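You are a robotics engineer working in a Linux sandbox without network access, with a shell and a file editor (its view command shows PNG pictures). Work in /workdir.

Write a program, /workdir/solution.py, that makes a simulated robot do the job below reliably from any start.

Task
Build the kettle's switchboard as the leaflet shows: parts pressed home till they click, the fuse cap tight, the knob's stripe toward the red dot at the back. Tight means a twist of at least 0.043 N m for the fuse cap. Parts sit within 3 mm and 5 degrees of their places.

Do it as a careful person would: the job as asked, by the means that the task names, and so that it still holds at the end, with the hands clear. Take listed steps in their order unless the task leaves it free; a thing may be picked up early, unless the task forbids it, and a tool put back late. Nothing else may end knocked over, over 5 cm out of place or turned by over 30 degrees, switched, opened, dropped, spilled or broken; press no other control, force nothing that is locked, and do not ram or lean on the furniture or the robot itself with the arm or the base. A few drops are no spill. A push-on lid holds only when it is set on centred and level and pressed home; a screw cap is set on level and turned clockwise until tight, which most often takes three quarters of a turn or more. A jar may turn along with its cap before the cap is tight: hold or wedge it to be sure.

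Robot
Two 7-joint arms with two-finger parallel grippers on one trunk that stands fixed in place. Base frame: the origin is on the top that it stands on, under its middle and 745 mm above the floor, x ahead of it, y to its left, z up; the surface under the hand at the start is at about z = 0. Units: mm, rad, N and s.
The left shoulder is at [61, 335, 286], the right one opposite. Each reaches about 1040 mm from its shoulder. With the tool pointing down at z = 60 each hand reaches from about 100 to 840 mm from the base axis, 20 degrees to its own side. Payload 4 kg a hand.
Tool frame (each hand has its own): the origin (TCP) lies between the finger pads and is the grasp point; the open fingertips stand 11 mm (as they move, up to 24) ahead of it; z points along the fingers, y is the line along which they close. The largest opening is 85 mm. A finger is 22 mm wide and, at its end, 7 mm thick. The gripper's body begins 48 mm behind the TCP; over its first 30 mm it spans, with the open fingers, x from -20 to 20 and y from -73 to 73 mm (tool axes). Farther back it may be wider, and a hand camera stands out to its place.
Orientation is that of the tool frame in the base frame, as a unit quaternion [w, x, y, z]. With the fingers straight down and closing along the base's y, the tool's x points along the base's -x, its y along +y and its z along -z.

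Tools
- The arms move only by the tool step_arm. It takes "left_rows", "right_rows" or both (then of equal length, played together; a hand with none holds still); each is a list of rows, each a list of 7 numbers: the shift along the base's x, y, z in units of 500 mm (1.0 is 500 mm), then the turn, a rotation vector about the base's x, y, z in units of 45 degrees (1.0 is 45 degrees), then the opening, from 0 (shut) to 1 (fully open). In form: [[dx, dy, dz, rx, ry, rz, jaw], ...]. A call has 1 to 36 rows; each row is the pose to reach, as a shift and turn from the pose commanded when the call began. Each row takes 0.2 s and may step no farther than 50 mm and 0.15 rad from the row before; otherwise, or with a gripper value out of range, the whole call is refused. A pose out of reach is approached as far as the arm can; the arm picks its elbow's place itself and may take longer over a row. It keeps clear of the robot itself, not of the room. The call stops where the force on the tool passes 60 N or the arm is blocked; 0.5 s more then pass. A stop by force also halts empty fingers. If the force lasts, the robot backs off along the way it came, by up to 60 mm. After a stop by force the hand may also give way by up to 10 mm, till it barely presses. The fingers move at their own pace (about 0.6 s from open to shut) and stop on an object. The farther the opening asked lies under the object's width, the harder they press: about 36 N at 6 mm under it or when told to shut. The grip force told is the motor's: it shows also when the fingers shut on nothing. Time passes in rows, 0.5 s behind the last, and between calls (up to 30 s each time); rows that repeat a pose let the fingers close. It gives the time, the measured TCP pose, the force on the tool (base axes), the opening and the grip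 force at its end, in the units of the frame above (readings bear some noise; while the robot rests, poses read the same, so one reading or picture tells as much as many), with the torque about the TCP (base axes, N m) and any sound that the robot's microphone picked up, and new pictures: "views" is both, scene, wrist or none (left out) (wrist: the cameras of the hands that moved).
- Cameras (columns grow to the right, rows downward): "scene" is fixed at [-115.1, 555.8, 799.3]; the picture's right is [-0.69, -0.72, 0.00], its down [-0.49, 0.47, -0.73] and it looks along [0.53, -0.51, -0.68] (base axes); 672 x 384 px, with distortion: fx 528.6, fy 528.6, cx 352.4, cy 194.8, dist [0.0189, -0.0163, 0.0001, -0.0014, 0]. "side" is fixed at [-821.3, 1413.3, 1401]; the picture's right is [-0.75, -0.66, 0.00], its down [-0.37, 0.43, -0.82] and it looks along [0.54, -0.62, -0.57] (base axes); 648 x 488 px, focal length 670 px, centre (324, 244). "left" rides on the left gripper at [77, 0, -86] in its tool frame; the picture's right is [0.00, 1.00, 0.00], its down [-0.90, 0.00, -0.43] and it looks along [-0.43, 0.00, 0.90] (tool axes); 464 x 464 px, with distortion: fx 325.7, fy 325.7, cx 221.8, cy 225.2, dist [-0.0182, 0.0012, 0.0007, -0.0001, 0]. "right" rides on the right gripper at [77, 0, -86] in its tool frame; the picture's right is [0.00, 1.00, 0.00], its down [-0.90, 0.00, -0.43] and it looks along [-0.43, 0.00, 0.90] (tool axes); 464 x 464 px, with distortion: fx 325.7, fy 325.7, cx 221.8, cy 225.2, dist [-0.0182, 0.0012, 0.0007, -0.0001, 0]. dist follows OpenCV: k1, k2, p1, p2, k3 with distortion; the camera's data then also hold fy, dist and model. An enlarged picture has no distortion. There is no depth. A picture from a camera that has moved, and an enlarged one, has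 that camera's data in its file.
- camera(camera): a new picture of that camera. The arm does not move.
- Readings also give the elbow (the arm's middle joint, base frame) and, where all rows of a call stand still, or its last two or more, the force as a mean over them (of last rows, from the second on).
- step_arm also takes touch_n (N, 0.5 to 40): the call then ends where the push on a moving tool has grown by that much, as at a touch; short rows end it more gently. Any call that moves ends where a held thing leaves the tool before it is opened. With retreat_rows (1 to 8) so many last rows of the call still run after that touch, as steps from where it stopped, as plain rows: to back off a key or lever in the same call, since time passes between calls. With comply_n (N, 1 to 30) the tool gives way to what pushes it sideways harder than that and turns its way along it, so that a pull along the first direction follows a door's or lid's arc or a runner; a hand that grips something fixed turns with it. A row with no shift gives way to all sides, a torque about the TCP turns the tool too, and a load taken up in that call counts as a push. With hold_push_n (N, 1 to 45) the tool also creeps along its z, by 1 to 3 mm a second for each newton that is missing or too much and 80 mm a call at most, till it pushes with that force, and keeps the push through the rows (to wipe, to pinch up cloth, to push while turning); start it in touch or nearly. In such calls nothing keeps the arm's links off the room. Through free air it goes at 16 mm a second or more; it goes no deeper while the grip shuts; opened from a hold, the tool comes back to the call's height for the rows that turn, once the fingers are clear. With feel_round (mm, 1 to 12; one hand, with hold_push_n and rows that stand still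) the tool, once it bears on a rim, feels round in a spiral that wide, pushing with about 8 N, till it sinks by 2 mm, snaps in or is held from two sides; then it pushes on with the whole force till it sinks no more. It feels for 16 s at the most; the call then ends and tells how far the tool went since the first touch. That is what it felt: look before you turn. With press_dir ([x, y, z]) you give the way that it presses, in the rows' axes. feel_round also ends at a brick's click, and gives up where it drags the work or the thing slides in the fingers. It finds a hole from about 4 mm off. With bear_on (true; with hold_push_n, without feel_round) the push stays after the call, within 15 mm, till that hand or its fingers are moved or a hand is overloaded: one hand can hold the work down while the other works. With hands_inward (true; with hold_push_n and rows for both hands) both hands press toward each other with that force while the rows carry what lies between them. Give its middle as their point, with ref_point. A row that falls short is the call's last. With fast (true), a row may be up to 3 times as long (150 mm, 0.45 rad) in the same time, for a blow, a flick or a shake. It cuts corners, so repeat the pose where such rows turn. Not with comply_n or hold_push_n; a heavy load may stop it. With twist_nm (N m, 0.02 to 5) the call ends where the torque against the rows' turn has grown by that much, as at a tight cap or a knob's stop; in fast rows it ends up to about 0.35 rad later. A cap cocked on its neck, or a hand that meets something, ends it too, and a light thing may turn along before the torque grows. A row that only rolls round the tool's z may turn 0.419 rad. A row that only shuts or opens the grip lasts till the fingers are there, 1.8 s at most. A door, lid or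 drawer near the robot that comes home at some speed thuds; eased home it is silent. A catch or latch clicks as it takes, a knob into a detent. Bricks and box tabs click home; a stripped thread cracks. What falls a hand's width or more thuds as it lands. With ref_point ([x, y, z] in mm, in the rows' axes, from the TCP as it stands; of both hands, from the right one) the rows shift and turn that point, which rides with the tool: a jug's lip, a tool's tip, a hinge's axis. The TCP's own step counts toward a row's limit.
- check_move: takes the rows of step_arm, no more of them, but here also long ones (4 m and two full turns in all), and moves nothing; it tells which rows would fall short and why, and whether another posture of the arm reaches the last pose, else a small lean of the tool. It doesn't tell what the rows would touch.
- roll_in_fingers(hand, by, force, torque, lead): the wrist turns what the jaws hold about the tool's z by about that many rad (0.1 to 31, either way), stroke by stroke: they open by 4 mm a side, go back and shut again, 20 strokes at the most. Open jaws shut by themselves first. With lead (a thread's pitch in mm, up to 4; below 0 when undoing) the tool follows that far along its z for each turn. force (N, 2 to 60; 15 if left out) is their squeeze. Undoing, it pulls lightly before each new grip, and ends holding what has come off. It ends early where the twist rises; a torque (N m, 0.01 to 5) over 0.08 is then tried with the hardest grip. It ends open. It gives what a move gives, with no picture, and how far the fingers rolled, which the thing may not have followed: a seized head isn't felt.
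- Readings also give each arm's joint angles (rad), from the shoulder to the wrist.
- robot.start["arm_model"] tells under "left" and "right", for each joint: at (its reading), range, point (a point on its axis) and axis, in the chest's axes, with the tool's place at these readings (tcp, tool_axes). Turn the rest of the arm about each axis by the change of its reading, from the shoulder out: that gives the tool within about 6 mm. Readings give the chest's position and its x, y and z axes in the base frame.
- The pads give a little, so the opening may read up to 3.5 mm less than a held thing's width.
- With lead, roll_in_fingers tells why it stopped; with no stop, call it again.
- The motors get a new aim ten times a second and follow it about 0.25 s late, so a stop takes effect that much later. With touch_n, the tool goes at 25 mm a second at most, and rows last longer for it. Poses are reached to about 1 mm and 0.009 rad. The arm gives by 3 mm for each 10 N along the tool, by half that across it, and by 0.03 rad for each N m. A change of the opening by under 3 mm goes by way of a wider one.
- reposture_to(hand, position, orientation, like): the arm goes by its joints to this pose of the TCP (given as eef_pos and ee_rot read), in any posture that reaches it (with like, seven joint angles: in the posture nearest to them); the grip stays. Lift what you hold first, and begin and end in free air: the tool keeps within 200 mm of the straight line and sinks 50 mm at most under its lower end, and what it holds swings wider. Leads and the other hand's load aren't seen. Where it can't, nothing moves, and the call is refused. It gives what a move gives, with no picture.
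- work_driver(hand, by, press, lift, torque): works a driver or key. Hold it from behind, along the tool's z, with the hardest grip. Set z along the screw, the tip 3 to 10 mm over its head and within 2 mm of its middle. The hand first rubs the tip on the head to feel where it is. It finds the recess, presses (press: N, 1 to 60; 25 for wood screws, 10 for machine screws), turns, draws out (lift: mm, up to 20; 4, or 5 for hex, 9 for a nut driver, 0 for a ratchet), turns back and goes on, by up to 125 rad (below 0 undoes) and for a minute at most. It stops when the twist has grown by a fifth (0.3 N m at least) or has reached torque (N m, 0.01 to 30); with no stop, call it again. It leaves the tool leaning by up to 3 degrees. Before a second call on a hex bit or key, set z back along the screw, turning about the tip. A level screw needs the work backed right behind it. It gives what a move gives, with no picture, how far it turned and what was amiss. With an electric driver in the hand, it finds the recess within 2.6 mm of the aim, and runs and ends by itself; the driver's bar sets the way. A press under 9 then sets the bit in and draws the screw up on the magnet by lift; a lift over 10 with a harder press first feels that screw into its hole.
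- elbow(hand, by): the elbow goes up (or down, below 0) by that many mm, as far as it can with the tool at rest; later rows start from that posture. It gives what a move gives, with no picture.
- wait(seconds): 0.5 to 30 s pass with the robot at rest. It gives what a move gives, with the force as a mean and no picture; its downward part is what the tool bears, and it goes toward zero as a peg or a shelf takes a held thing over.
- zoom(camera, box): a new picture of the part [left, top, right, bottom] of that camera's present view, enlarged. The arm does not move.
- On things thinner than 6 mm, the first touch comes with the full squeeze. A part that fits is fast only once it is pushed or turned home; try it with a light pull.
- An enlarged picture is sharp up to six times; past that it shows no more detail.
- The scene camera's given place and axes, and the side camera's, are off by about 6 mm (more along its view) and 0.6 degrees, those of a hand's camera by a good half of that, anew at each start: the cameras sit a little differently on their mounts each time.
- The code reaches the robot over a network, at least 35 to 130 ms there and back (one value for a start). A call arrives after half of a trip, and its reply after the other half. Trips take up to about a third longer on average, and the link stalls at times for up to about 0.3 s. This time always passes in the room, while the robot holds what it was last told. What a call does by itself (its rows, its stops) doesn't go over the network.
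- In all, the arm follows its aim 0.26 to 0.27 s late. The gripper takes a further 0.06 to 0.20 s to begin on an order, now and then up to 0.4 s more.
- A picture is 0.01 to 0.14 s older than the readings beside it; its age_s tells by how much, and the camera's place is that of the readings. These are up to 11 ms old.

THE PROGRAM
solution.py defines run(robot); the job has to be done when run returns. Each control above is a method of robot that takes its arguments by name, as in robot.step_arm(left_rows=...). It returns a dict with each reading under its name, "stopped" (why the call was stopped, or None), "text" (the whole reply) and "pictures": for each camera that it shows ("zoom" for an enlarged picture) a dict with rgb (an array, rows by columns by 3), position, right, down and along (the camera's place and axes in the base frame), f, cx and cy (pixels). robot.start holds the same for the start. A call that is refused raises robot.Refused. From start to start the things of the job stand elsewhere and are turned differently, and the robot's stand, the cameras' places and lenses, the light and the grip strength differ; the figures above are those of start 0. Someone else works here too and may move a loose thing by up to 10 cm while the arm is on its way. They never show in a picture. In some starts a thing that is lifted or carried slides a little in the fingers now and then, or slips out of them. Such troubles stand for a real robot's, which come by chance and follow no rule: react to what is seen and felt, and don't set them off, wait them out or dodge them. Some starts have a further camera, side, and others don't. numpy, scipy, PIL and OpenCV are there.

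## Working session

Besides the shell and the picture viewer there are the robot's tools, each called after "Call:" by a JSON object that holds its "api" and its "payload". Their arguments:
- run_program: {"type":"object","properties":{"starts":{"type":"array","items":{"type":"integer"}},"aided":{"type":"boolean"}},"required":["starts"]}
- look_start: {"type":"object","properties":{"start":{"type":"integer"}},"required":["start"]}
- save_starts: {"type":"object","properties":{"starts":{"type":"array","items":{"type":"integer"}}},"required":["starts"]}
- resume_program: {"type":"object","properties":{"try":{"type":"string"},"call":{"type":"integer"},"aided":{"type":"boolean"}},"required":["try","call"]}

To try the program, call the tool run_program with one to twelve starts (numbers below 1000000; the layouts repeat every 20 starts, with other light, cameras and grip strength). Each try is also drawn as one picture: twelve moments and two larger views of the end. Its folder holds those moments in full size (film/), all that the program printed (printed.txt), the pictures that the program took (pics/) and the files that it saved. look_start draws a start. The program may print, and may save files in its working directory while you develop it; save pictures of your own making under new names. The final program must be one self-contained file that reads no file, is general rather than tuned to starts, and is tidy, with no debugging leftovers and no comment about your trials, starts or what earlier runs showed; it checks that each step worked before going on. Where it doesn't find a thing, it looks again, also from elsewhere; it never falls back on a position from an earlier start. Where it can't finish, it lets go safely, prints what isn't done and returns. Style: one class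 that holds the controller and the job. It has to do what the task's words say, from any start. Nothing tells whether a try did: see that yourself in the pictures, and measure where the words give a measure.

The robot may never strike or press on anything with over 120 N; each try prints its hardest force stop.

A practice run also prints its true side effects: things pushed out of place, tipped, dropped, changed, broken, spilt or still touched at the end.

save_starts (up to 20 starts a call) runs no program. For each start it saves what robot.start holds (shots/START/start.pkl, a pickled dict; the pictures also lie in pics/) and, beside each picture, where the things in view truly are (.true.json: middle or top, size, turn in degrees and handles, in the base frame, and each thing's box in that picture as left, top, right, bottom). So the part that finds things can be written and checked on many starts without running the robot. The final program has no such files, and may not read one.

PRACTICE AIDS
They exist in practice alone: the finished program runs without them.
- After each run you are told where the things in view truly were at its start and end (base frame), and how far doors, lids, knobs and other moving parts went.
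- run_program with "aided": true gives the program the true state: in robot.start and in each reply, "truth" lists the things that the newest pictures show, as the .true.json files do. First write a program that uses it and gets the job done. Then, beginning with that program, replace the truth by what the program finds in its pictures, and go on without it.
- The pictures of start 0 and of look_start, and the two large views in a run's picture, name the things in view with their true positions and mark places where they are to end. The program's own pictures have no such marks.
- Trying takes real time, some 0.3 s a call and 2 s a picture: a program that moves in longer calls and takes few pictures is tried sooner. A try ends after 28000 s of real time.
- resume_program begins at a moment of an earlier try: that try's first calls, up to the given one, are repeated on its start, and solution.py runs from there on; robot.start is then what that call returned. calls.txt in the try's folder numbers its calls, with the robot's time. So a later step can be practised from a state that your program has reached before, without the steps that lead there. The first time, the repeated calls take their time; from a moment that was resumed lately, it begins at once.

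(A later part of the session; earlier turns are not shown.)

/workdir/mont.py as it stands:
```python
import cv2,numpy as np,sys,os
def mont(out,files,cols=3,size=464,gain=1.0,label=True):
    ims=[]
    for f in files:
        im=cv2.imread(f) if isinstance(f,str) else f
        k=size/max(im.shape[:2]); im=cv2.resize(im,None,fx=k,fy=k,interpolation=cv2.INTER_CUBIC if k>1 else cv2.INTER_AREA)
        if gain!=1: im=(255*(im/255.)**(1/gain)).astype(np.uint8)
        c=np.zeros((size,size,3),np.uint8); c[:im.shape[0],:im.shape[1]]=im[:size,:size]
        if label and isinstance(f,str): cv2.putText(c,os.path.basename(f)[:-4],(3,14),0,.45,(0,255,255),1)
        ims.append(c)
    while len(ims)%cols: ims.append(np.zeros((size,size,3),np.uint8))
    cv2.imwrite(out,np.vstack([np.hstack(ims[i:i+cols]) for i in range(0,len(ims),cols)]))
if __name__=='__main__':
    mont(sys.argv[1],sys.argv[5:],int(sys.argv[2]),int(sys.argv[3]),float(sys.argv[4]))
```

Call:
{"api": "run_program", "payload": {"starts": [66,70,71,72,73,74,75,76,77,78,79], "aided": false}}

```text
start 66: the program ran to its end; ended at 675 s after 395 calls; force stops 0; side effects: none; picture: runs/048_start66/film.png
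truly, at the start (base frame, mm): fuse middle [385.0, 200.0, 27.0], turned -90.0 degrees; fuse holder middle [398.0, 127.0, 28.0], turned -151.0 degrees; pilot lamp middle [104.0, -30.0, 17.0], turned 4.0 degrees; red switch middle [321.0, -311.0, 26.0], turned 46.0 degrees; three-pin socket middle [379.0, 286.0, 16.0], turned -31.0 degrees; white switch middle [155.0, 49.0, 26.0], turned -158.0 degrees; two-pin socket middle [115.0, 189.0, 20.0], turned 22.0 degrees; timer unit middle [400.0, -327.0, 30.0], turned -73.0 degrees; cover frame middle [205.0, -110.0, 24.0], turned -90.0 degrees; fuse cap middle [229.0, 142.0, 20.0], turned -177.0 degrees; timer knob middle [343.0, -415.0, 18.0], turned 131.0 degrees; night light middle [287.0, -472.0, 34.0], turned -175.0 degrees; leaflet middle [564.0, -281.0, 133.0], turned -91.0 degrees; switchboard case middle [330.0, -110.0, 34.0], turned -90.0 degrees; green work board middle [290.0, -110.0, 14.0], turned -90.0 degrees
truly, at the end (base frame, mm): fuse middle [330.0, -9.0, 70.0], turned -117.0 degrees; fuse holder middle [330.0, -9.0, 59.0], turned -90.0 degrees; pilot lamp middle [330.0, -32.0, 56.0], turned -90.0 degrees; red switch middle [331.0, -54.0, 56.0], turned 90.0 degrees; three-pin socket middle [330.0, -88.0, 55.0], turned -90.0 degrees; white switch middle [331.0, -121.0, 56.0], turned 90.0 degrees; two-pin socket middle [330.0, -155.0, 55.0], turned -90.0 degrees; timer unit middle [330.0, -200.0, 60.0], turned -90.0 degrees; cover frame middle [330.0, -110.0, 64.0], turned -90.0 degrees; fuse cap middle [331.0, -9.0, 81.0], turned 154.0 degrees; timer knob middle [330.0, -200.0, 79.0], turned -90.0 degrees; night light middle [330.0, -154.0, 79.0], turned -90.0 degrees; leaflet middle [564.0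, -281.0, 133.0], turned -91.0 degrees
Trouble with the three-pin socket: it has left the fingers.
The switchboard is built.

start 70: the program ran to its end; ended at 737 s after 421 calls; force stops 0; side effects: none; picture: runs/048_start70/film.png
truly, at the start (base frame, mm): fuse middle [385.0, 250.0, 27.0], turned -90.0 degrees; fuse holder middle [512.0, 69.0, 19.0], turned 79.0 degrees; pilot lamp middle [113.0, 3.0, 17.0], turned 161.0 degrees; red switch middle [363.0, -241.0, 26.0], turned -117.0 degrees; three-pin socket middle [50.0, 208.0, 16.0], turned -37.0 degrees; white switch middle [223.0, 179.0, 26.0], turned -14.0 degrees; two-pin socket middle [414.0, 321.0, 22.0], turned -54.0 degrees; timer unit middle [120.0, -108.0, 26.0], turned -46.0 degrees; cover frame middle [205.0, -60.0, 24.0], turned -90.0 degrees; fuse cap middle [309.0, 276.0, 20.0], turned -84.0 degrees; timer knob middle [350.0, -323.0, 18.0], turned 37.0 degrees; night light middle [466.0, -504.0, 23.0], turned 128.0 degrees; switchboard case middle [330.0, -60.0, 34.0], turned -90.0 degrees; leaflet middle [558.0, -167.0, 133.0], turned -88.0 degrees; green work board middle [290.0, -60.0, 14.0], turned -90.0 degrees
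truly, at the end (base frame, mm): fuse middle [330.0, 41.0, 70.0], turned -120.0 degrees; fuse holder middle [330.0, 41.0, 58.0], turned 90.0 degrees; red switch middle [331.0, -4.0, 56.0], turned -90.0 degrees; three-pin socket middle [330.0, -38.0, 55.0], turned -90.0 degrees; white switch middle [331.0, -71.0, 56.0], turned -90.0 degrees; two-pin socket middle [330.0, -105.0, 55.0], turned -90.0 degrees; timer unit middle [330.0, -150.0, 60.0], turned -90.0 degrees; cover frame middle [330.0, -60.0, 64.0], turned -90.0 degrees; fuse cap middle [330.0, 41.0, 81.0], turned -97.0 degrees; timer knob middle [330.0, -150.0, 79.0], turned -90.0 degrees; night light middle [330.0, -105.0, 79.0], turned -90.0 degrees
The switchboard is built.

start 71: the program ran to its end; ended at 905 s after 462 calls; force stops 0; side effects: none; picture: runs/048_start71/film.png
truly, at the start (base frame, mm): fuse middle [385.0, 350.0, 27.0], turned -90.0 degrees; fuse holder middle [99.0, 65.0, 19.0], turned 77.0 degrees; pilot lamp middle [115.0, -133.0, 11.0], turned 31.0 degrees; red switch middle [266.0, -134.0, 26.0], turned 89.0 degrees; three-pin socket middle [306.0, 267.0, 25.0], turned 58.0 degrees; white switch middle [109.0, 197.0, 11.0], turned 0.0 degrees; two-pin socket middle [382.0, 438.0, 16.0], turned -139.0 degrees; timer unit middle [56.0, -220.0, 21.0], turned 179.0 degrees; cover frame middle [205.0, 40.0, 24.0], turned -90.0 degrees; fuse cap middle [302.0, 407.0, 20.0], turned 113.0 degrees; timer knob middle [226.0, -323.0, 18.0], turned -70.0 degrees; night light middle [416.0, -168.0, 34.0], turned 133.0 degrees; switchboard case middle [330.0, 40.0, 34.0], turned -90.0 degrees; leaflet middle [560.0, -60.0, 133.0], turned -90.0 degrees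; green work board middle [290.0, 40.0, 14.0], turned -90.0 degrees
truly, at the end (base frame, mm): fuse middle [330.0, 141.0, 70.0], turned -120.0 degrees; fuse holder middle [330.0, 141.0, 58.0], turned 90.0 degrees; pilot lamp middle [330.0, 118.0, 56.0], turned 90.0 degrees; red switch middle [330.0, 96.0, 56.0], turned 90.0 degrees; three-pin socket middle [330.0, 62.0, 55.0], turned -90.0 degrees; white switch middle [330.0, 28.0, 56.0], turned -90.0 degrees; two-pin socket middle [330.0, -5.0, 55.0], turned 90.0 degrees; timer unit middle [330.0, -50.0, 60.0], turned -90.0 degrees; cover frame middle [330.0, 40.0, 64.0], turned -90.0 degrees; fuse cap middle [330.0, 141.0, 81.0], turned 94.0 degrees; timer knob middle [330.0, -50.0, 79.0], turned -90.0 degrees; night light middle [330.0, -6.0, 79.0], turned 90.0 degrees
Trouble with the white switch: the way to it is barred.
The switchboard is built.

start 72: the program ran to its end; ended at 722 s after 440 calls; force stops 0; side effects: none; picture: runs/048_start72/film.png
truly, at the start (base frame, mm): fuse middle [435.0, 250.0, 27.0], turned -90.0 degrees; fuse holder middle [235.0, 195.0, 28.0], turned -176.0 degrees; pilot lamp middle [470.0, -4.0, 26.0], turned -123.0 degrees; red switch middle [405.0, -234.0, 26.0], turned 173.0 degrees; three-pin socket middle [261.0, 334.0, 20.0], turned 135.0 degrees; white switch middle [325.0, 141.0, 26.0], turned 25.0 degrees; two-pin socket middle [175.0, 284.0, 21.0], turned -176.0 degrees; timer unit middle [413.0, -479.0, 21.0], turned -54.0 degrees; cover frame middle [255.0, -60.0, 24.0], turned -90.0 degrees; fuse cap middle [371.0, 360.0, 11.0], turned 59.0 degrees; timer knob middle [450.0, -284.0, 18.0], turned -87.0 degrees; night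 light middle [323.0, -500.0, 23.0], turned 133.0 degrees; switchboard case middle [380.0, -60.0, 34.0], turned -90.0 degrees; green work board middle [340.0, -60.0, 14.0], turned -90.0 degrees; leaflet middle [617.0, -161.0, 133.0], turned -90.0 degrees
truly, at the end (base frame, mm): fuse holder middle [381.0, 41.0, 58.0], turned 90.0 degrees; pilot lamp middle [381.0, 19.0, 56.0], turned -90.0 degrees; red switch middle [381.0, -4.0, 56.0], turned -90.0 degrees; three-pin socket middle [381.0, -38.0, 55.0], turned -90.0 degrees; white switch middle [380.0, -71.0, 56.0], turned 90.0 degrees; two-pin socket middle [380.0, -105.0, 55.0], turned -90.0 degrees; timer unit middle [380.0, -149.0, 60.0], turned -90.0 degrees; cover frame middle [380.0, -60.0, 64.0], turned -90.0 degrees; fuse cap middle [381.0, 41.0, 81.0], turned -32.0 degrees; timer knob middle [380.0, -149.0, 79.0], turned -91.0 degrees; night light middle [380.0, -105.0, 79.0], turned -90.0 degrees
Trouble with the timer unit: it is not where it was seen.
The switchboard is built.

start 73: the program ran to its end; ended at 662 s after 386 calls; force stops 0; side effects: none; picture: runs/048_start73/film.png
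truly, at the start (base frame, mm): fuse middle [385.0, 350.0, 27.0], turned -90.0 degrees; fuse holder middle [92.0, 117.0, 19.0], turned 125.0 degrees; pilot lamp middle [150.0, -172.0, 26.0], turned -18.0 degrees; red switch middle [370.0, -143.0, 26.0], turned 158.0 degrees; three-pin socket middle [512.0, 257.0, 16.0], turned 139.0 degrees; white switch middle [159.0, 252.0, 26.0], turned 58.0 degrees; two-pin socket middle [310.0, 404.0, 25.0], turned -2.0 degrees; timer unit middle [347.0, -225.0, 30.0], turned 81.0 degrees; cover frame middle [205.0, 40.0, 24.0], turned -90.0 degrees; fuse cap middle [368.0, 397.0, 20.0], turned -13.0 degrees; timer knob middle [300.0, -164.0, 18.0], turned 8.0 degrees; night light middle [212.0, -114.0, 34.0], turned 175.0 degrees; switchboard case middle [330.0, 40.0, 34.0], turned -90.0 degrees; leaflet middle [563.0, -33.0, 133.0], turned -89.0 degrees; green work board middle [290.0, 40.0, 14.0], turned -90.0 degrees
truly, at the end (base frame, mm): fuse middle [330.0, 141.0, 70.0], turned -120.0 degrees; fuse holder middle [331.0, 141.0, 58.0], turned 90.0 degrees; pilot lamp middle [330.0, 118.0, 56.0], turned -90.0 degrees; red switch middle [331.0, 95.0, 56.0], turned 90.0 degrees; three-pin socket middle [330.0, 62.0, 55.0], turned -90.0 degrees; white switch middle [331.0, 28.0, 56.0], turned 90.0 degrees; two-pin socket middle [330.0, -5.0, 55.0], turned -90.0 degrees; timer unit middle [330.0, -50.0, 60.0], turned -90.0 degrees; cover frame middle [330.0, 40.0, 64.0], turned -90.0 degrees; fuse cap middle [331.0, 141.0, 81.0], turned -75.0 degrees; timer knob middle [330.0, -50.0, 79.0], turned -90.0 degrees; night light middle [330.0, -6.0, 79.0], turned 90.0 degrees
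The switchboard is built.

start 74: the program ran to its end; ended at 620 s after 401 calls; force stops 0; side effects: none; picture: runs/048_start74/film.png
truly, at the start (base frame, mm): fuse middle [435.0, 300.0, 27.0], turned -90.0 degrees; fuse holder middle [618.0, 156.0, 19.0], turned -148.0 degrees; pilot lamp middle [392.0, -427.0, 17.0], turned 149.0 degrees; red switch middle [407.0, -264.0, 26.0], turned 95.0 degrees; three-pin socket middle [336.0, 223.0, 25.0], turned 35.0 degrees; white switch middle [290.0, 159.0, 26.0], turned 6.0 degrees; two-pin socket middle [512.0, 156.0, 20.0], turned -105.0 degrees; timer unit middle [168.0, -273.0, 21.0], turned -84.0 degrees; cover frame middle [255.0, -10.0, 24.0], turned -90.0 degrees; fuse cap middle [400.0, 289.0, 20.0], turned -115.0 degrees; timer knob middle [337.0, -332.0, 18.0], turned 20.0 degrees; night light middle [241.0, -217.0, 34.0], turned 44.0 degrees; leaflet middle [610.0, -113.0, 133.0], turned -92.0 degrees; switchboard case middle [380.0, -10.0, 34.0], turned -90.0 degrees; green work board middle [340.0, -10.0, 14.0], turned -90.0 degrees
truly, at the end (base frame, mm): fuse middle [381.0, 91.0, 70.0], turned -121.0 degrees; fuse holder middle [381.0, 91.0, 58.0], turned 90.0 degrees; pilot lamp middle [381.0, 68.0, 56.0], turned -90.0 degrees; red switch middle [381.0, 46.0, 56.0], turned 90.0 degrees; three-pin socket middle [380.0, 12.0, 55.0], turned -90.0 degrees; white switch middle [381.0, -22.0, 56.0], turned 90.0 degrees; two-pin socket middle [380.0, -55.0, 55.0], turned 90.0 degrees; timer unit middle [380.0, -100.0, 60.0], turned -90.0 degrees; cover frame middle [380.0, -10.0, 64.0], turned -90.0 degrees; fuse cap middle [381.0, 91.0, 81.0], turned -97.0 degrees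; timer knob middle [380.0, -100.0, 79.0], turned -90.0 degrees; night light middle [380.0, -56.0, 80.0], turned 90.0 degrees
The switchboard is built.

start 75: the program ran to its end; ended at 708 s after 404 calls; force stops 0; side effects: none; picture: runs/048_start75/film.png
truly, at the start (base frame, mm): fuse middle [435.0, 300.0, 27.0], turned -90.0 degrees; fuse holder middle [145.0, 56.0, 11.0], turned -5.0 degrees; pilot lamp middle [58.0, -84.0, 17.0], turned -114.0 degrees; red switch middle [372.0, -248.0, 26.0], turned -54.0 degrees; three-pin socket middle [234.0, 331.0, 25.0], turned 109.0 degrees; white switch middle [227.0, 188.0, 26.0], turned -132.0 degrees; two-pin socket middle [191.0, 256.0, 25.0], turned 35.0 degrees; timer unit middle [365.0, -312.0, 30.0], turned 97.0 degrees; cover frame middle [255.0, -10.0, 24.0], turned -90.0 degrees; fuse cap middle [313.0, 306.0, 20.0], turned -172.0 degrees; timer knob middle [415.0, -392.0, 13.0], turned -79.0 degrees; night light middle [475.0, -228.0, 34.0], turned -30.0 degrees; leaflet middle [610.0, -110.0, 133.0], turned -90.0 degrees; switchboard case middle [380.0, -10.0, 34.0], turned -90.0 degrees; green work board middle [340.0, -10.0, 14.0], turned -90.0 degrees
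truly, at the end (base frame, mm): fuse middle [381.0, 91.0, 70.0], turned -120.0 degrees; fuse holder middle [380.0, 91.0, 58.0], turned 90.0 degrees; pilot lamp middle [380.0, 68.0, 56.0], turned -90.0 degrees; three-pin socket middle [380.0, 12.0, 55.0], turned -90.0 degrees; white switch middle [381.0, -21.0, 56.0], turned -90.0 degrees; two-pin socket middle [380.0, -55.0, 55.0], turned 90.0 degrees; timer unit middle [380.0, -100.0, 60.0], turned -90.0 degrees; cover frame middle [380.0, -10.0, 64.0], turned -90.0 degrees; fuse cap middle [380.0, 91.0, 81.0], turned 175.0 degrees; timer knob middle [380.0, -100.0, 79.0], turned -89.0 degrees; night light middle [380.0, -55.0, 79.0], turned -90.0 degrees
The switchboard is built.

start 76: the program ran to its end; ended at 627 s after 383 calls; force stops 0; side effects: none; picture: runs/048_start76/film.png
truly, at the start (base frame, mm): fuse middle [385.0, 250.0, 27.0], turned -90.0 degrees; fuse holder middle [203.0, 200.0, 28.0], turned -76.0 degrees; pilot lamp middle [261.0, -522.0, 17.0], turned -78.0 degrees; red switch middle [340.0, -231.0, 26.0], turned 74.0 degrees; three-pin socket middle [447.0, 237.0, 23.0], turned 157.0 degrees; white switch middle [156.0, 129.0, 26.0], turned 78.0 degrees; two-pin socket middle [116.0, -67.0, 20.0], turned -11.0 degrees; timer unit middle [450.0, -424.0, 28.0], turned -59.0 degrees; cover frame middle [205.0, -60.0, 24.0], turned -90.0 degrees; fuse cap middle [306.0, 331.0, 11.0], turned 56.0 degrees; timer knob middle [332.0, -313.0, 18.0], turned 35.0 degrees; night light middle [304.0, -361.0, 34.0], turned -177.0 degrees; leaflet middle [563.0, -158.0, 133.0], turned -90.0 degrees; switchboard case middle [330.0, -60.0, 34.0], turned -90.0 degrees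; green work board middle [290.0, -60.0, 14.0], turned -90.0 degrees
truly, at the end (base frame, mm): fuse middle [331.0, 41.0, 70.0], turned -90.0 degrees; fuse holder middle [330.0, 41.0, 58.0], turned -90.0 degrees; pilot lamp middle [331.0, 19.0, 56.0], turned 90.0 degrees; red switch middle [330.0, -4.0, 56.0], turned 90.0 degrees; three-pin socket middle [330.0, -38.0, 55.0], turned -90.0 degrees; white switch middle [330.0, -71.0, 56.0], turned 90.0 degrees; two-pin socket middle [330.0, -105.0, 55.0], turned -90.0 degrees; timer unit middle [330.0, -149.0, 60.0], turned -90.0 degrees; cover frame middle [330.0, -60.0, 64.0], turned -90.0 degrees; fuse cap middle [330.0, 41.0, 81.0], turned 59.0 degrees; timer knob middle [330.0, -149.0, 79.0], turned -89.0 degrees; night light middle [330.0, -104.0, 79.0], turned -90.0 degrees
The switchboard is built.

start 77: the program ran to its end; ended at 638 s after 386 calls; force stops 0; side effects: none; picture: runs/048_start77/film.png
truly, at the start (base frame, mm): fuse middle [385.0, 150.0, 27.0], turned -90.0 degrees; fuse holder middle [592.0, 126.0, 19.0], turned -59.0 degrees; pilot lamp middle [242.0, -372.0, 26.0], turned -54.0 degrees; red switch middle [308.0, -454.0, 26.0], turned 31.0 degrees; three-pin socket middle [244.0, 220.0, 22.0], turned -127.0 degrees; white switch middle [170.0, 53.0, 26.0], turned 47.0 degrees; two-pin socket middle [231.0, 116.0, 25.0], turned 60.0 degrees; timer unit middle [114.0, -474.0, 25.0], turned 130.0 degrees; cover frame middle [205.0, -160.0, 24.0], turned -90.0 degrees; fuse cap middle [364.0, 71.0, 20.0], turned 146.0 degrees; timer knob middle [263.0, -559.0, 9.0], turned 90.0 degrees; night light middle [397.0, -369.0, 34.0], turned -92.0 degrees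; leaflet middle [560.0, -280.0, 133.0], turned -88.0 degrees; switchboard case middle [330.0, -160.0, 34.0], turned -90.0 degrees; green work board middle [290.0, -160.0, 14.0], turned -90.0 degrees
truly, at the end (base frame, mm): fuse middle [330.0, -59.0, 70.0], turned -122.0 degrees; fuse holder middle [330.0, -59.0, 58.0], turned -90.0 degrees; pilot lamp middle [330.0, -81.0, 56.0], turned 90.0 degrees; red switch middle [331.0, -104.0, 56.0], turned 90.0 degrees; three-pin socket middle [330.0, -138.0, 55.0], turned -90.0 degrees; white switch middle [330.0, -171.0, 56.0], turned 90.0 degrees; two-pin socket middle [330.0, -205.0, 55.0], turned 90.0 degrees; timer unit middle [330.0, -249.0, 60.0], turned -90.0 degrees; cover frame middle [330.0, -160.0, 64.0], turned -90.0 degrees; fuse cap middle [330.0, -59.0, 81.0], turned 115.0 degrees; timer knob middle [330.0, -249.0, 79.0], turned -90.0 degrees; night light middle [330.0, -205.0, 79.0], turned -90.0 degrees; steeping pan middle [245.0, 770.0, 25.0], turned -90.0 degrees; herb cup middle [40.0, 720.0, 29.0], turned -90.0 degrees; leaflet middle [560.0, -280.0, 133.0], turned -88.0 degrees
The switchboard is built.

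start 78: the program ran to its end; ended at 715 s after 420 calls; force stops 0; side effects: none; picture: runs/048_start78/film.png
truly, at the start (base frame, mm): fuse middle [385.0, 250.0, 27.0], turned -90.0 degrees; fuse holder middle [106.0, 11.0, 19.0], turned -35.0 degrees; pilot lamp middle [234.0, -376.0, 26.0], turned 85.0 degrees; red switch middle [288.0, -286.0, 26.0], turned -69.0 degrees; three-pin socket middle [191.0, 267.0, 25.0], turned -15.0 degrees; white switch middle [164.0, 197.0, 26.0], turned 0.0 degrees; two-pin socket middle [469.0, 233.0, 16.0], turned -115.0 degrees; timer unit middle [353.0, -497.0, 21.0], turned -54.0 degrees; cover frame middle [205.0, -60.0, 24.0], turned -90.0 degrees; fuse cap middle [333.0, 259.0, 20.0], turned -136.0 degrees; timer knob middle [341.0, -372.0, 18.0], turned 72.0 degrees; night light middle [447.0, -419.0, 25.0], turned -113.0 degrees; switchboard case middle [330.0, -60.0, 34.0], turned -90.0 degrees; leaflet middle [560.0, -160.0, 133.0], turned -90.0 degrees; green work board middle [290.0, -60.0, 14.0], turned -90.0 degrees
truly, at the end (base frame, mm): fuse middle [331.0, 41.0, 70.0], turned -148.0 degrees; fuse holder middle [330.0, 41.0, 58.0], turned -90.0 degrees; pilot lamp middle [330.0, 19.0, 56.0], turned 90.0 degrees; red switch middle [330.0, -4.0, 56.0], turned -90.0 degrees; three-pin socket middle [330.0, -38.0, 55.0], turned -90.0 degrees; white switch middle [331.0, -71.0, 56.0], turned -90.0 degrees; two-pin socket middle [330.0, -105.0, 55.0], turned -90.0 degrees; timer unit middle [330.0, -149.0, 60.0], turned -90.0 degrees; cover frame middle [330.0, -60.0, 64.0], turned -90.0 degrees; fuse cap middle [330.0, 41.0, 81.0], turned 156.0 degrees; timer knob middle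 [330.0, -149.0, 79.0], turned -91.0 degrees; night light middle [330.0, -104.0, 79.0], turned -90.0 degrees
The switchboard is built.

start 79: the program ran to its end; ended at 829 s after 471 calls; force stops 0; side effects: none; picture: runs/048_start79/film.png
truly, at the start (base frame, mm): fuse middle [385.0, 250.0, 27.0], turned -90.0 degrees; fuse holder middle [153.0, 354.0, 11.0], turned -64.0 degrees; pilot lamp middle [108.0, -8.0, 11.0], turned 165.0 degrees; red switch middle [306.0, -313.0, 26.0], turned 93.0 degrees; three-pin socket middle [462.0, 268.0, 20.0], turned 129.0 degrees; white switch middle [157.0, 175.0, 26.0], turned 105.0 degrees; two-pin socket middle [199.0, 247.0, 25.0], turned -25.0 degrees; timer unit middle [326.0, -460.0, 21.0], turned 142.0 degrees; cover frame middle [205.0, -60.0, 24.0], turned -90.0 degrees; fuse cap middle [365.0, 307.0, 20.0], turned -55.0 degrees; timer knob middle [322.0, -358.0, 18.0], turned 59.0 degrees; night light middle [196.0, -441.0, 25.0], turned -174.0 degrees; switchboard case middle [330.0, -60.0, 34.0], turned -90.0 degrees; leaflet middle [560.0, -160.0, 133.0], turned -90.0 degrees; green work board middle [290.0, -60.0, 14.0], turned -90.0 degrees
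truly, at the end (base frame, mm): fuse middle [330.0, 41.0, 70.0], turned -90.0 degrees; fuse holder middle [330.0, 41.0, 58.0], turned 90.0 degrees; pilot lamp middle [330.0, 19.0, 56.0], turned 90.0 degrees; red switch middle [330.0, -4.0, 56.0], turned 90.0 degrees; three-pin socket middle [330.0, -38.0, 55.0], turned -90.0 degrees; white switch middle [330.0, -71.0, 56.0], turned 90.0 degrees; two-pin socket middle [330.0, -105.0, 55.0], turned -90.0 degrees; timer unit middle [330.0, -150.0, 60.0], turned -90.0 degrees; cover frame middle [330.0, -60.0, 64.0], turned -90.0 degrees; fuse cap middle [330.0, 41.0, 81.0], turned -52.0 degrees; timer knob middle [330.0, -150.0, 79.0], turned -90.0 degrees; night light middle [330.0, -105.0, 79.0], turned 90.0 degrees
Trouble with the night light: it is not where it was seen.
The switchboard is built.
```

```bash
cd /workdir; cat /tmp/last.py; python3 /tmp/last.py 048; cmp solution.py runs/048_start79/solution.py && echo same; ls runs/048_start72/pics | grep png | tail -32 | tr '\n' ' '; grep -n roll runs/048_start7*/calls.txt
```

```text
import sys,glob,re
from PIL import Image,ImageDraw
run=sys.argv[1]; dirs=sorted(glob.glob(f'/workdir/runs/{run}_start*'),key=lambda d:int(d.split('start')[1]))
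S=400; n=len(dirs); cols=4; im=Image.new('RGB',(cols*S,((n+cols-1)//cols)*S))
for i,d in enumerate(dirs):
    p=sorted(glob.glob(d+'/pics/*zoom.png'),key=lambda f:int(re.search(r'/(\d+)_zoom',f)[1]))[-2]
    t=Image.open(p).convert('RGB').resize((S,S),Image.LANCZOS); ImageDraw.Draw(t).text((4,4),d.split('_')[-1],fill='yellow'); im.paste(t,(i%cols*S,i//cols*S))
im.save('/tmp/last.png')
same
346_zoom.png 347_zoom.png 358_zoom.png 359_zoom.png 361_zoom.png 367_zoom.png 370_zoom.png 371_zoom.png 382_zoom.png 383_zoom.png 387_zoom.png 393_zoom.png 396_zoom.png 397_zoom.png 413_zoom.png 414_zoom.png 418_zoom.png 424_zoom.png 428_zoom.png 429_zoom.png 435_zoom.png 436_zoom.png 443_zoom.png 444_zoom.png 446_zoom.png 452_zoom.png 459_zoom.png 465_zoom.png 468_zoom.png 469_zoom.png 483_zoom.png 484_zoom.png runs/048_start70/calls.txt:344:344 613.4 s roll_in_fingers
runs/048_start71/calls.txt:401:401 819.8 s roll_in_fingers
runs/048_start72/calls.txt:364:364 604.3 s roll_in_fingers
runs/048_start73/calls.txt:315:315 566.9 s roll_in_fingers
runs/048_start74/calls.txt:335:335 533.5 s roll_in_fingers
runs/048_start75/calls.txt:342:342 616.0 s roll_in_fingers
runs/048_start76/calls.txt:323:323 541.0 s roll_in_fingers
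runs/048_start77/calls.txt:314:314 538.0 s roll_in_fingers
runs/048_start78/calls.txt:357:357 620.1 s roll_in_fingers
runs/048_start79/calls.txt:375:375 687.8 s roll_in_fingers
```

View /tmp/last.png

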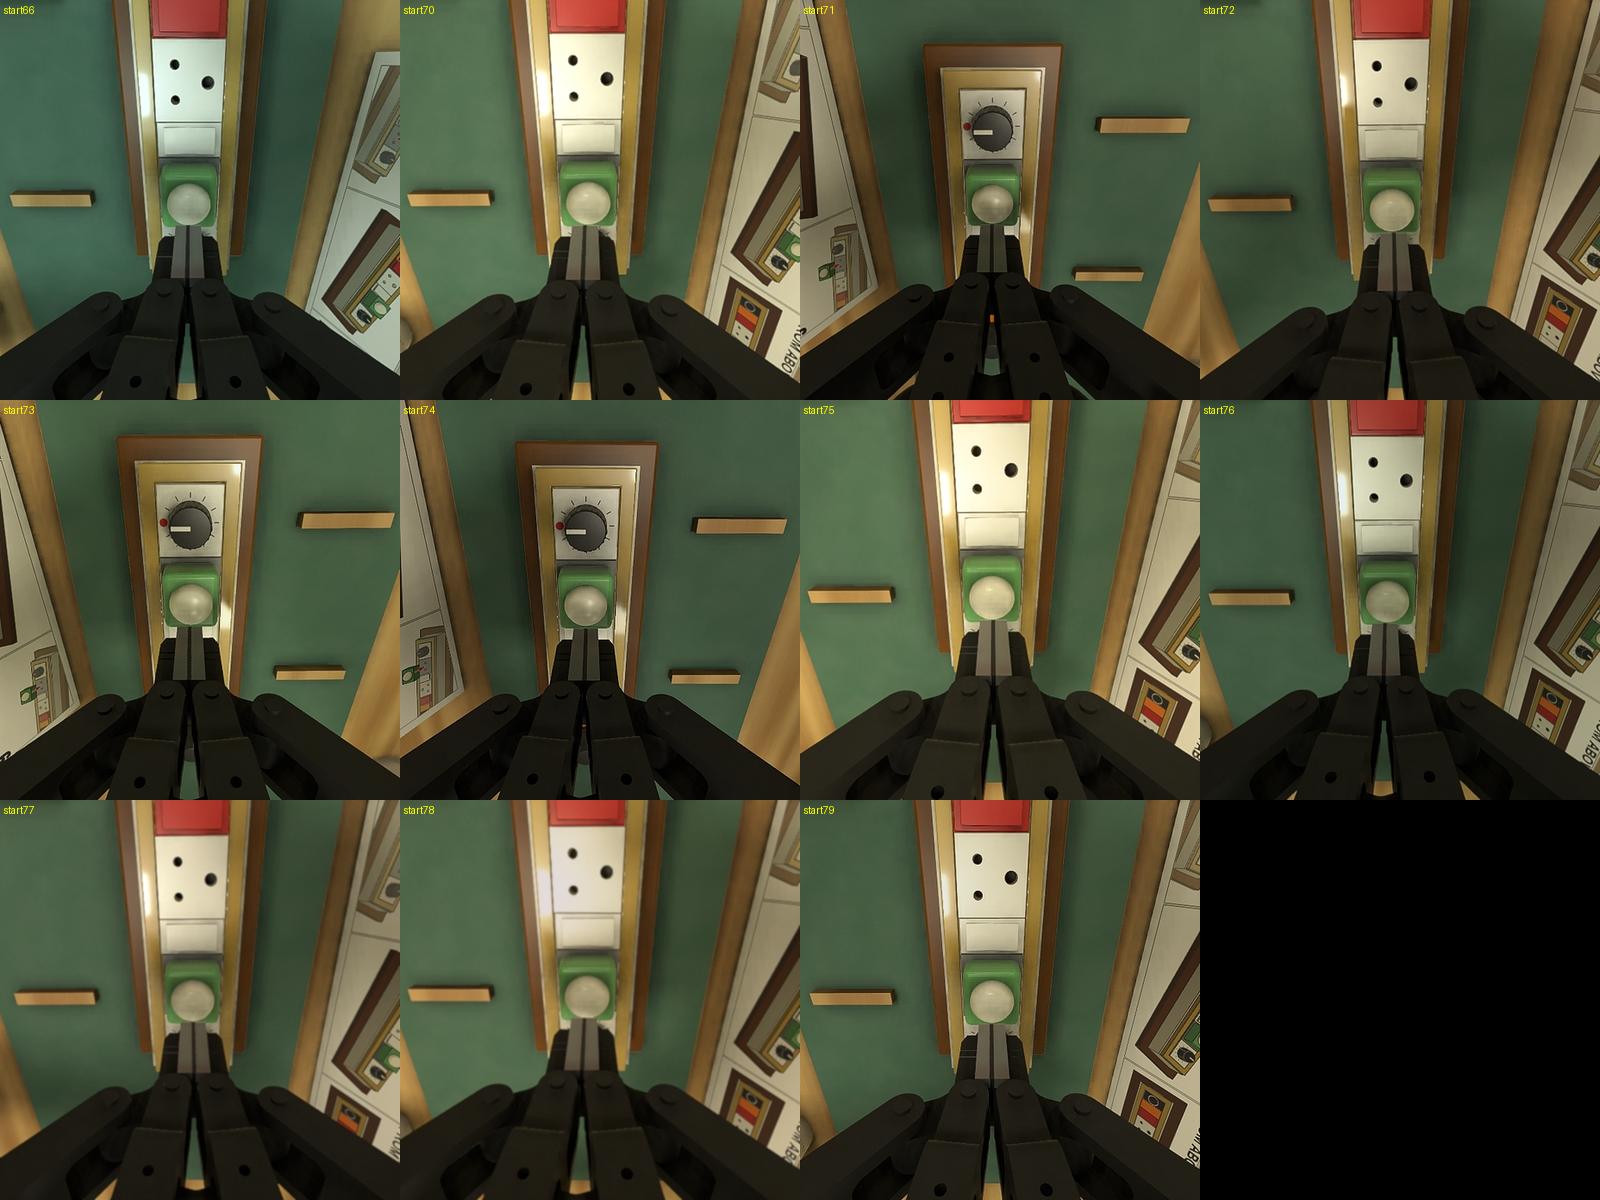

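```bash
cd /workdir && A=$(ls runs/048_start70/pics/*zoom.png | tail -18 | head -6); python3 mont.py /tmp/m.png 6 260 1.3 $A runs/048_start72/pics/{371,382,383,397,413,414}_zoom.png
```

```text
(no output)
```

View /tmp/m.png

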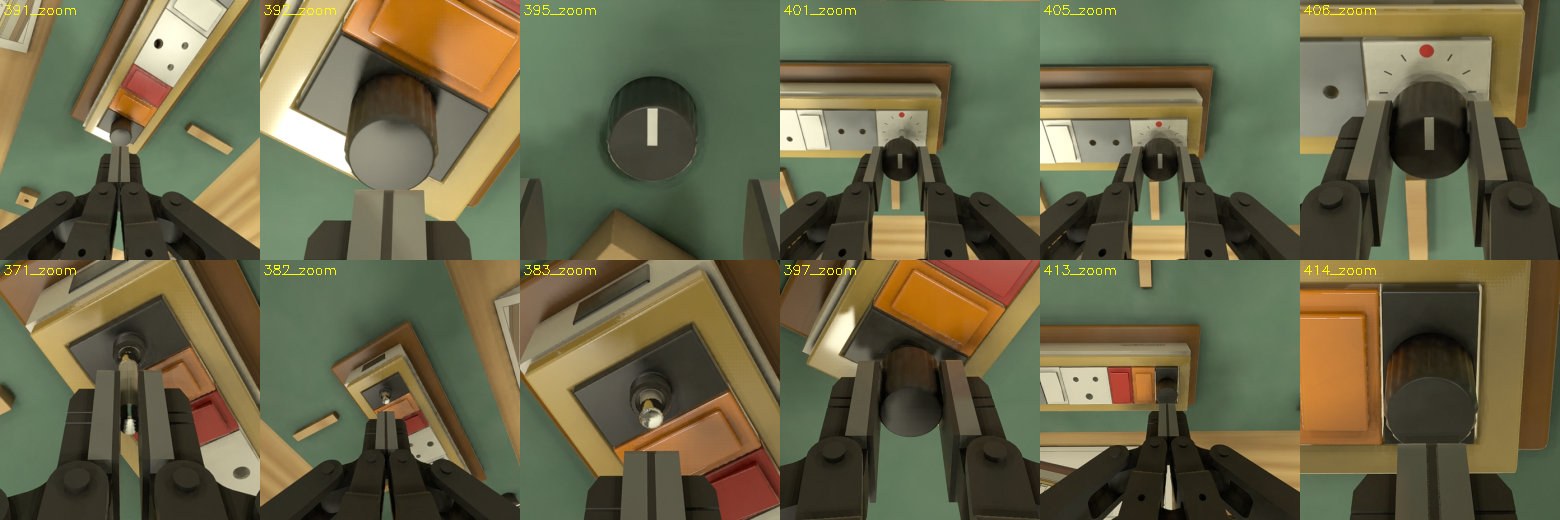

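```bash
cd /workdir && grep -n -i -E "open\(|pickle|truth|trial|debug|todo|sleep" solution.py; grep -n -E "#" solution.py | grep -v -- "-----" | cut -c1-170; grep -c "^class " solution.py; cmp solution.py keep/solution_048.py && echo unchanged
```

```text
205:# Each thing's own axes: x along the switchboard, y toward its back, z up.
307:ASTRIDE = 31  # the opening at which the fingertips bear on a module beside its cap or knob
528:# Each colour is a few lumps: their share, then the means and the spreads of log red / green, log green / blue
529:# and log brightness, against the mat's.
843:    if part is FUSE and tilt(T) > 100:  # its ends are alike
1027:ELBOW_DOUBT = 150.0  # mm that the elbow may stray from the way foreseen, for each rad that the joints turn
2024:        if part is FUSE and tilt(found.T) > 30:  # so thin a thing is only caught with the fingertips on the ground
1
unchanged
```

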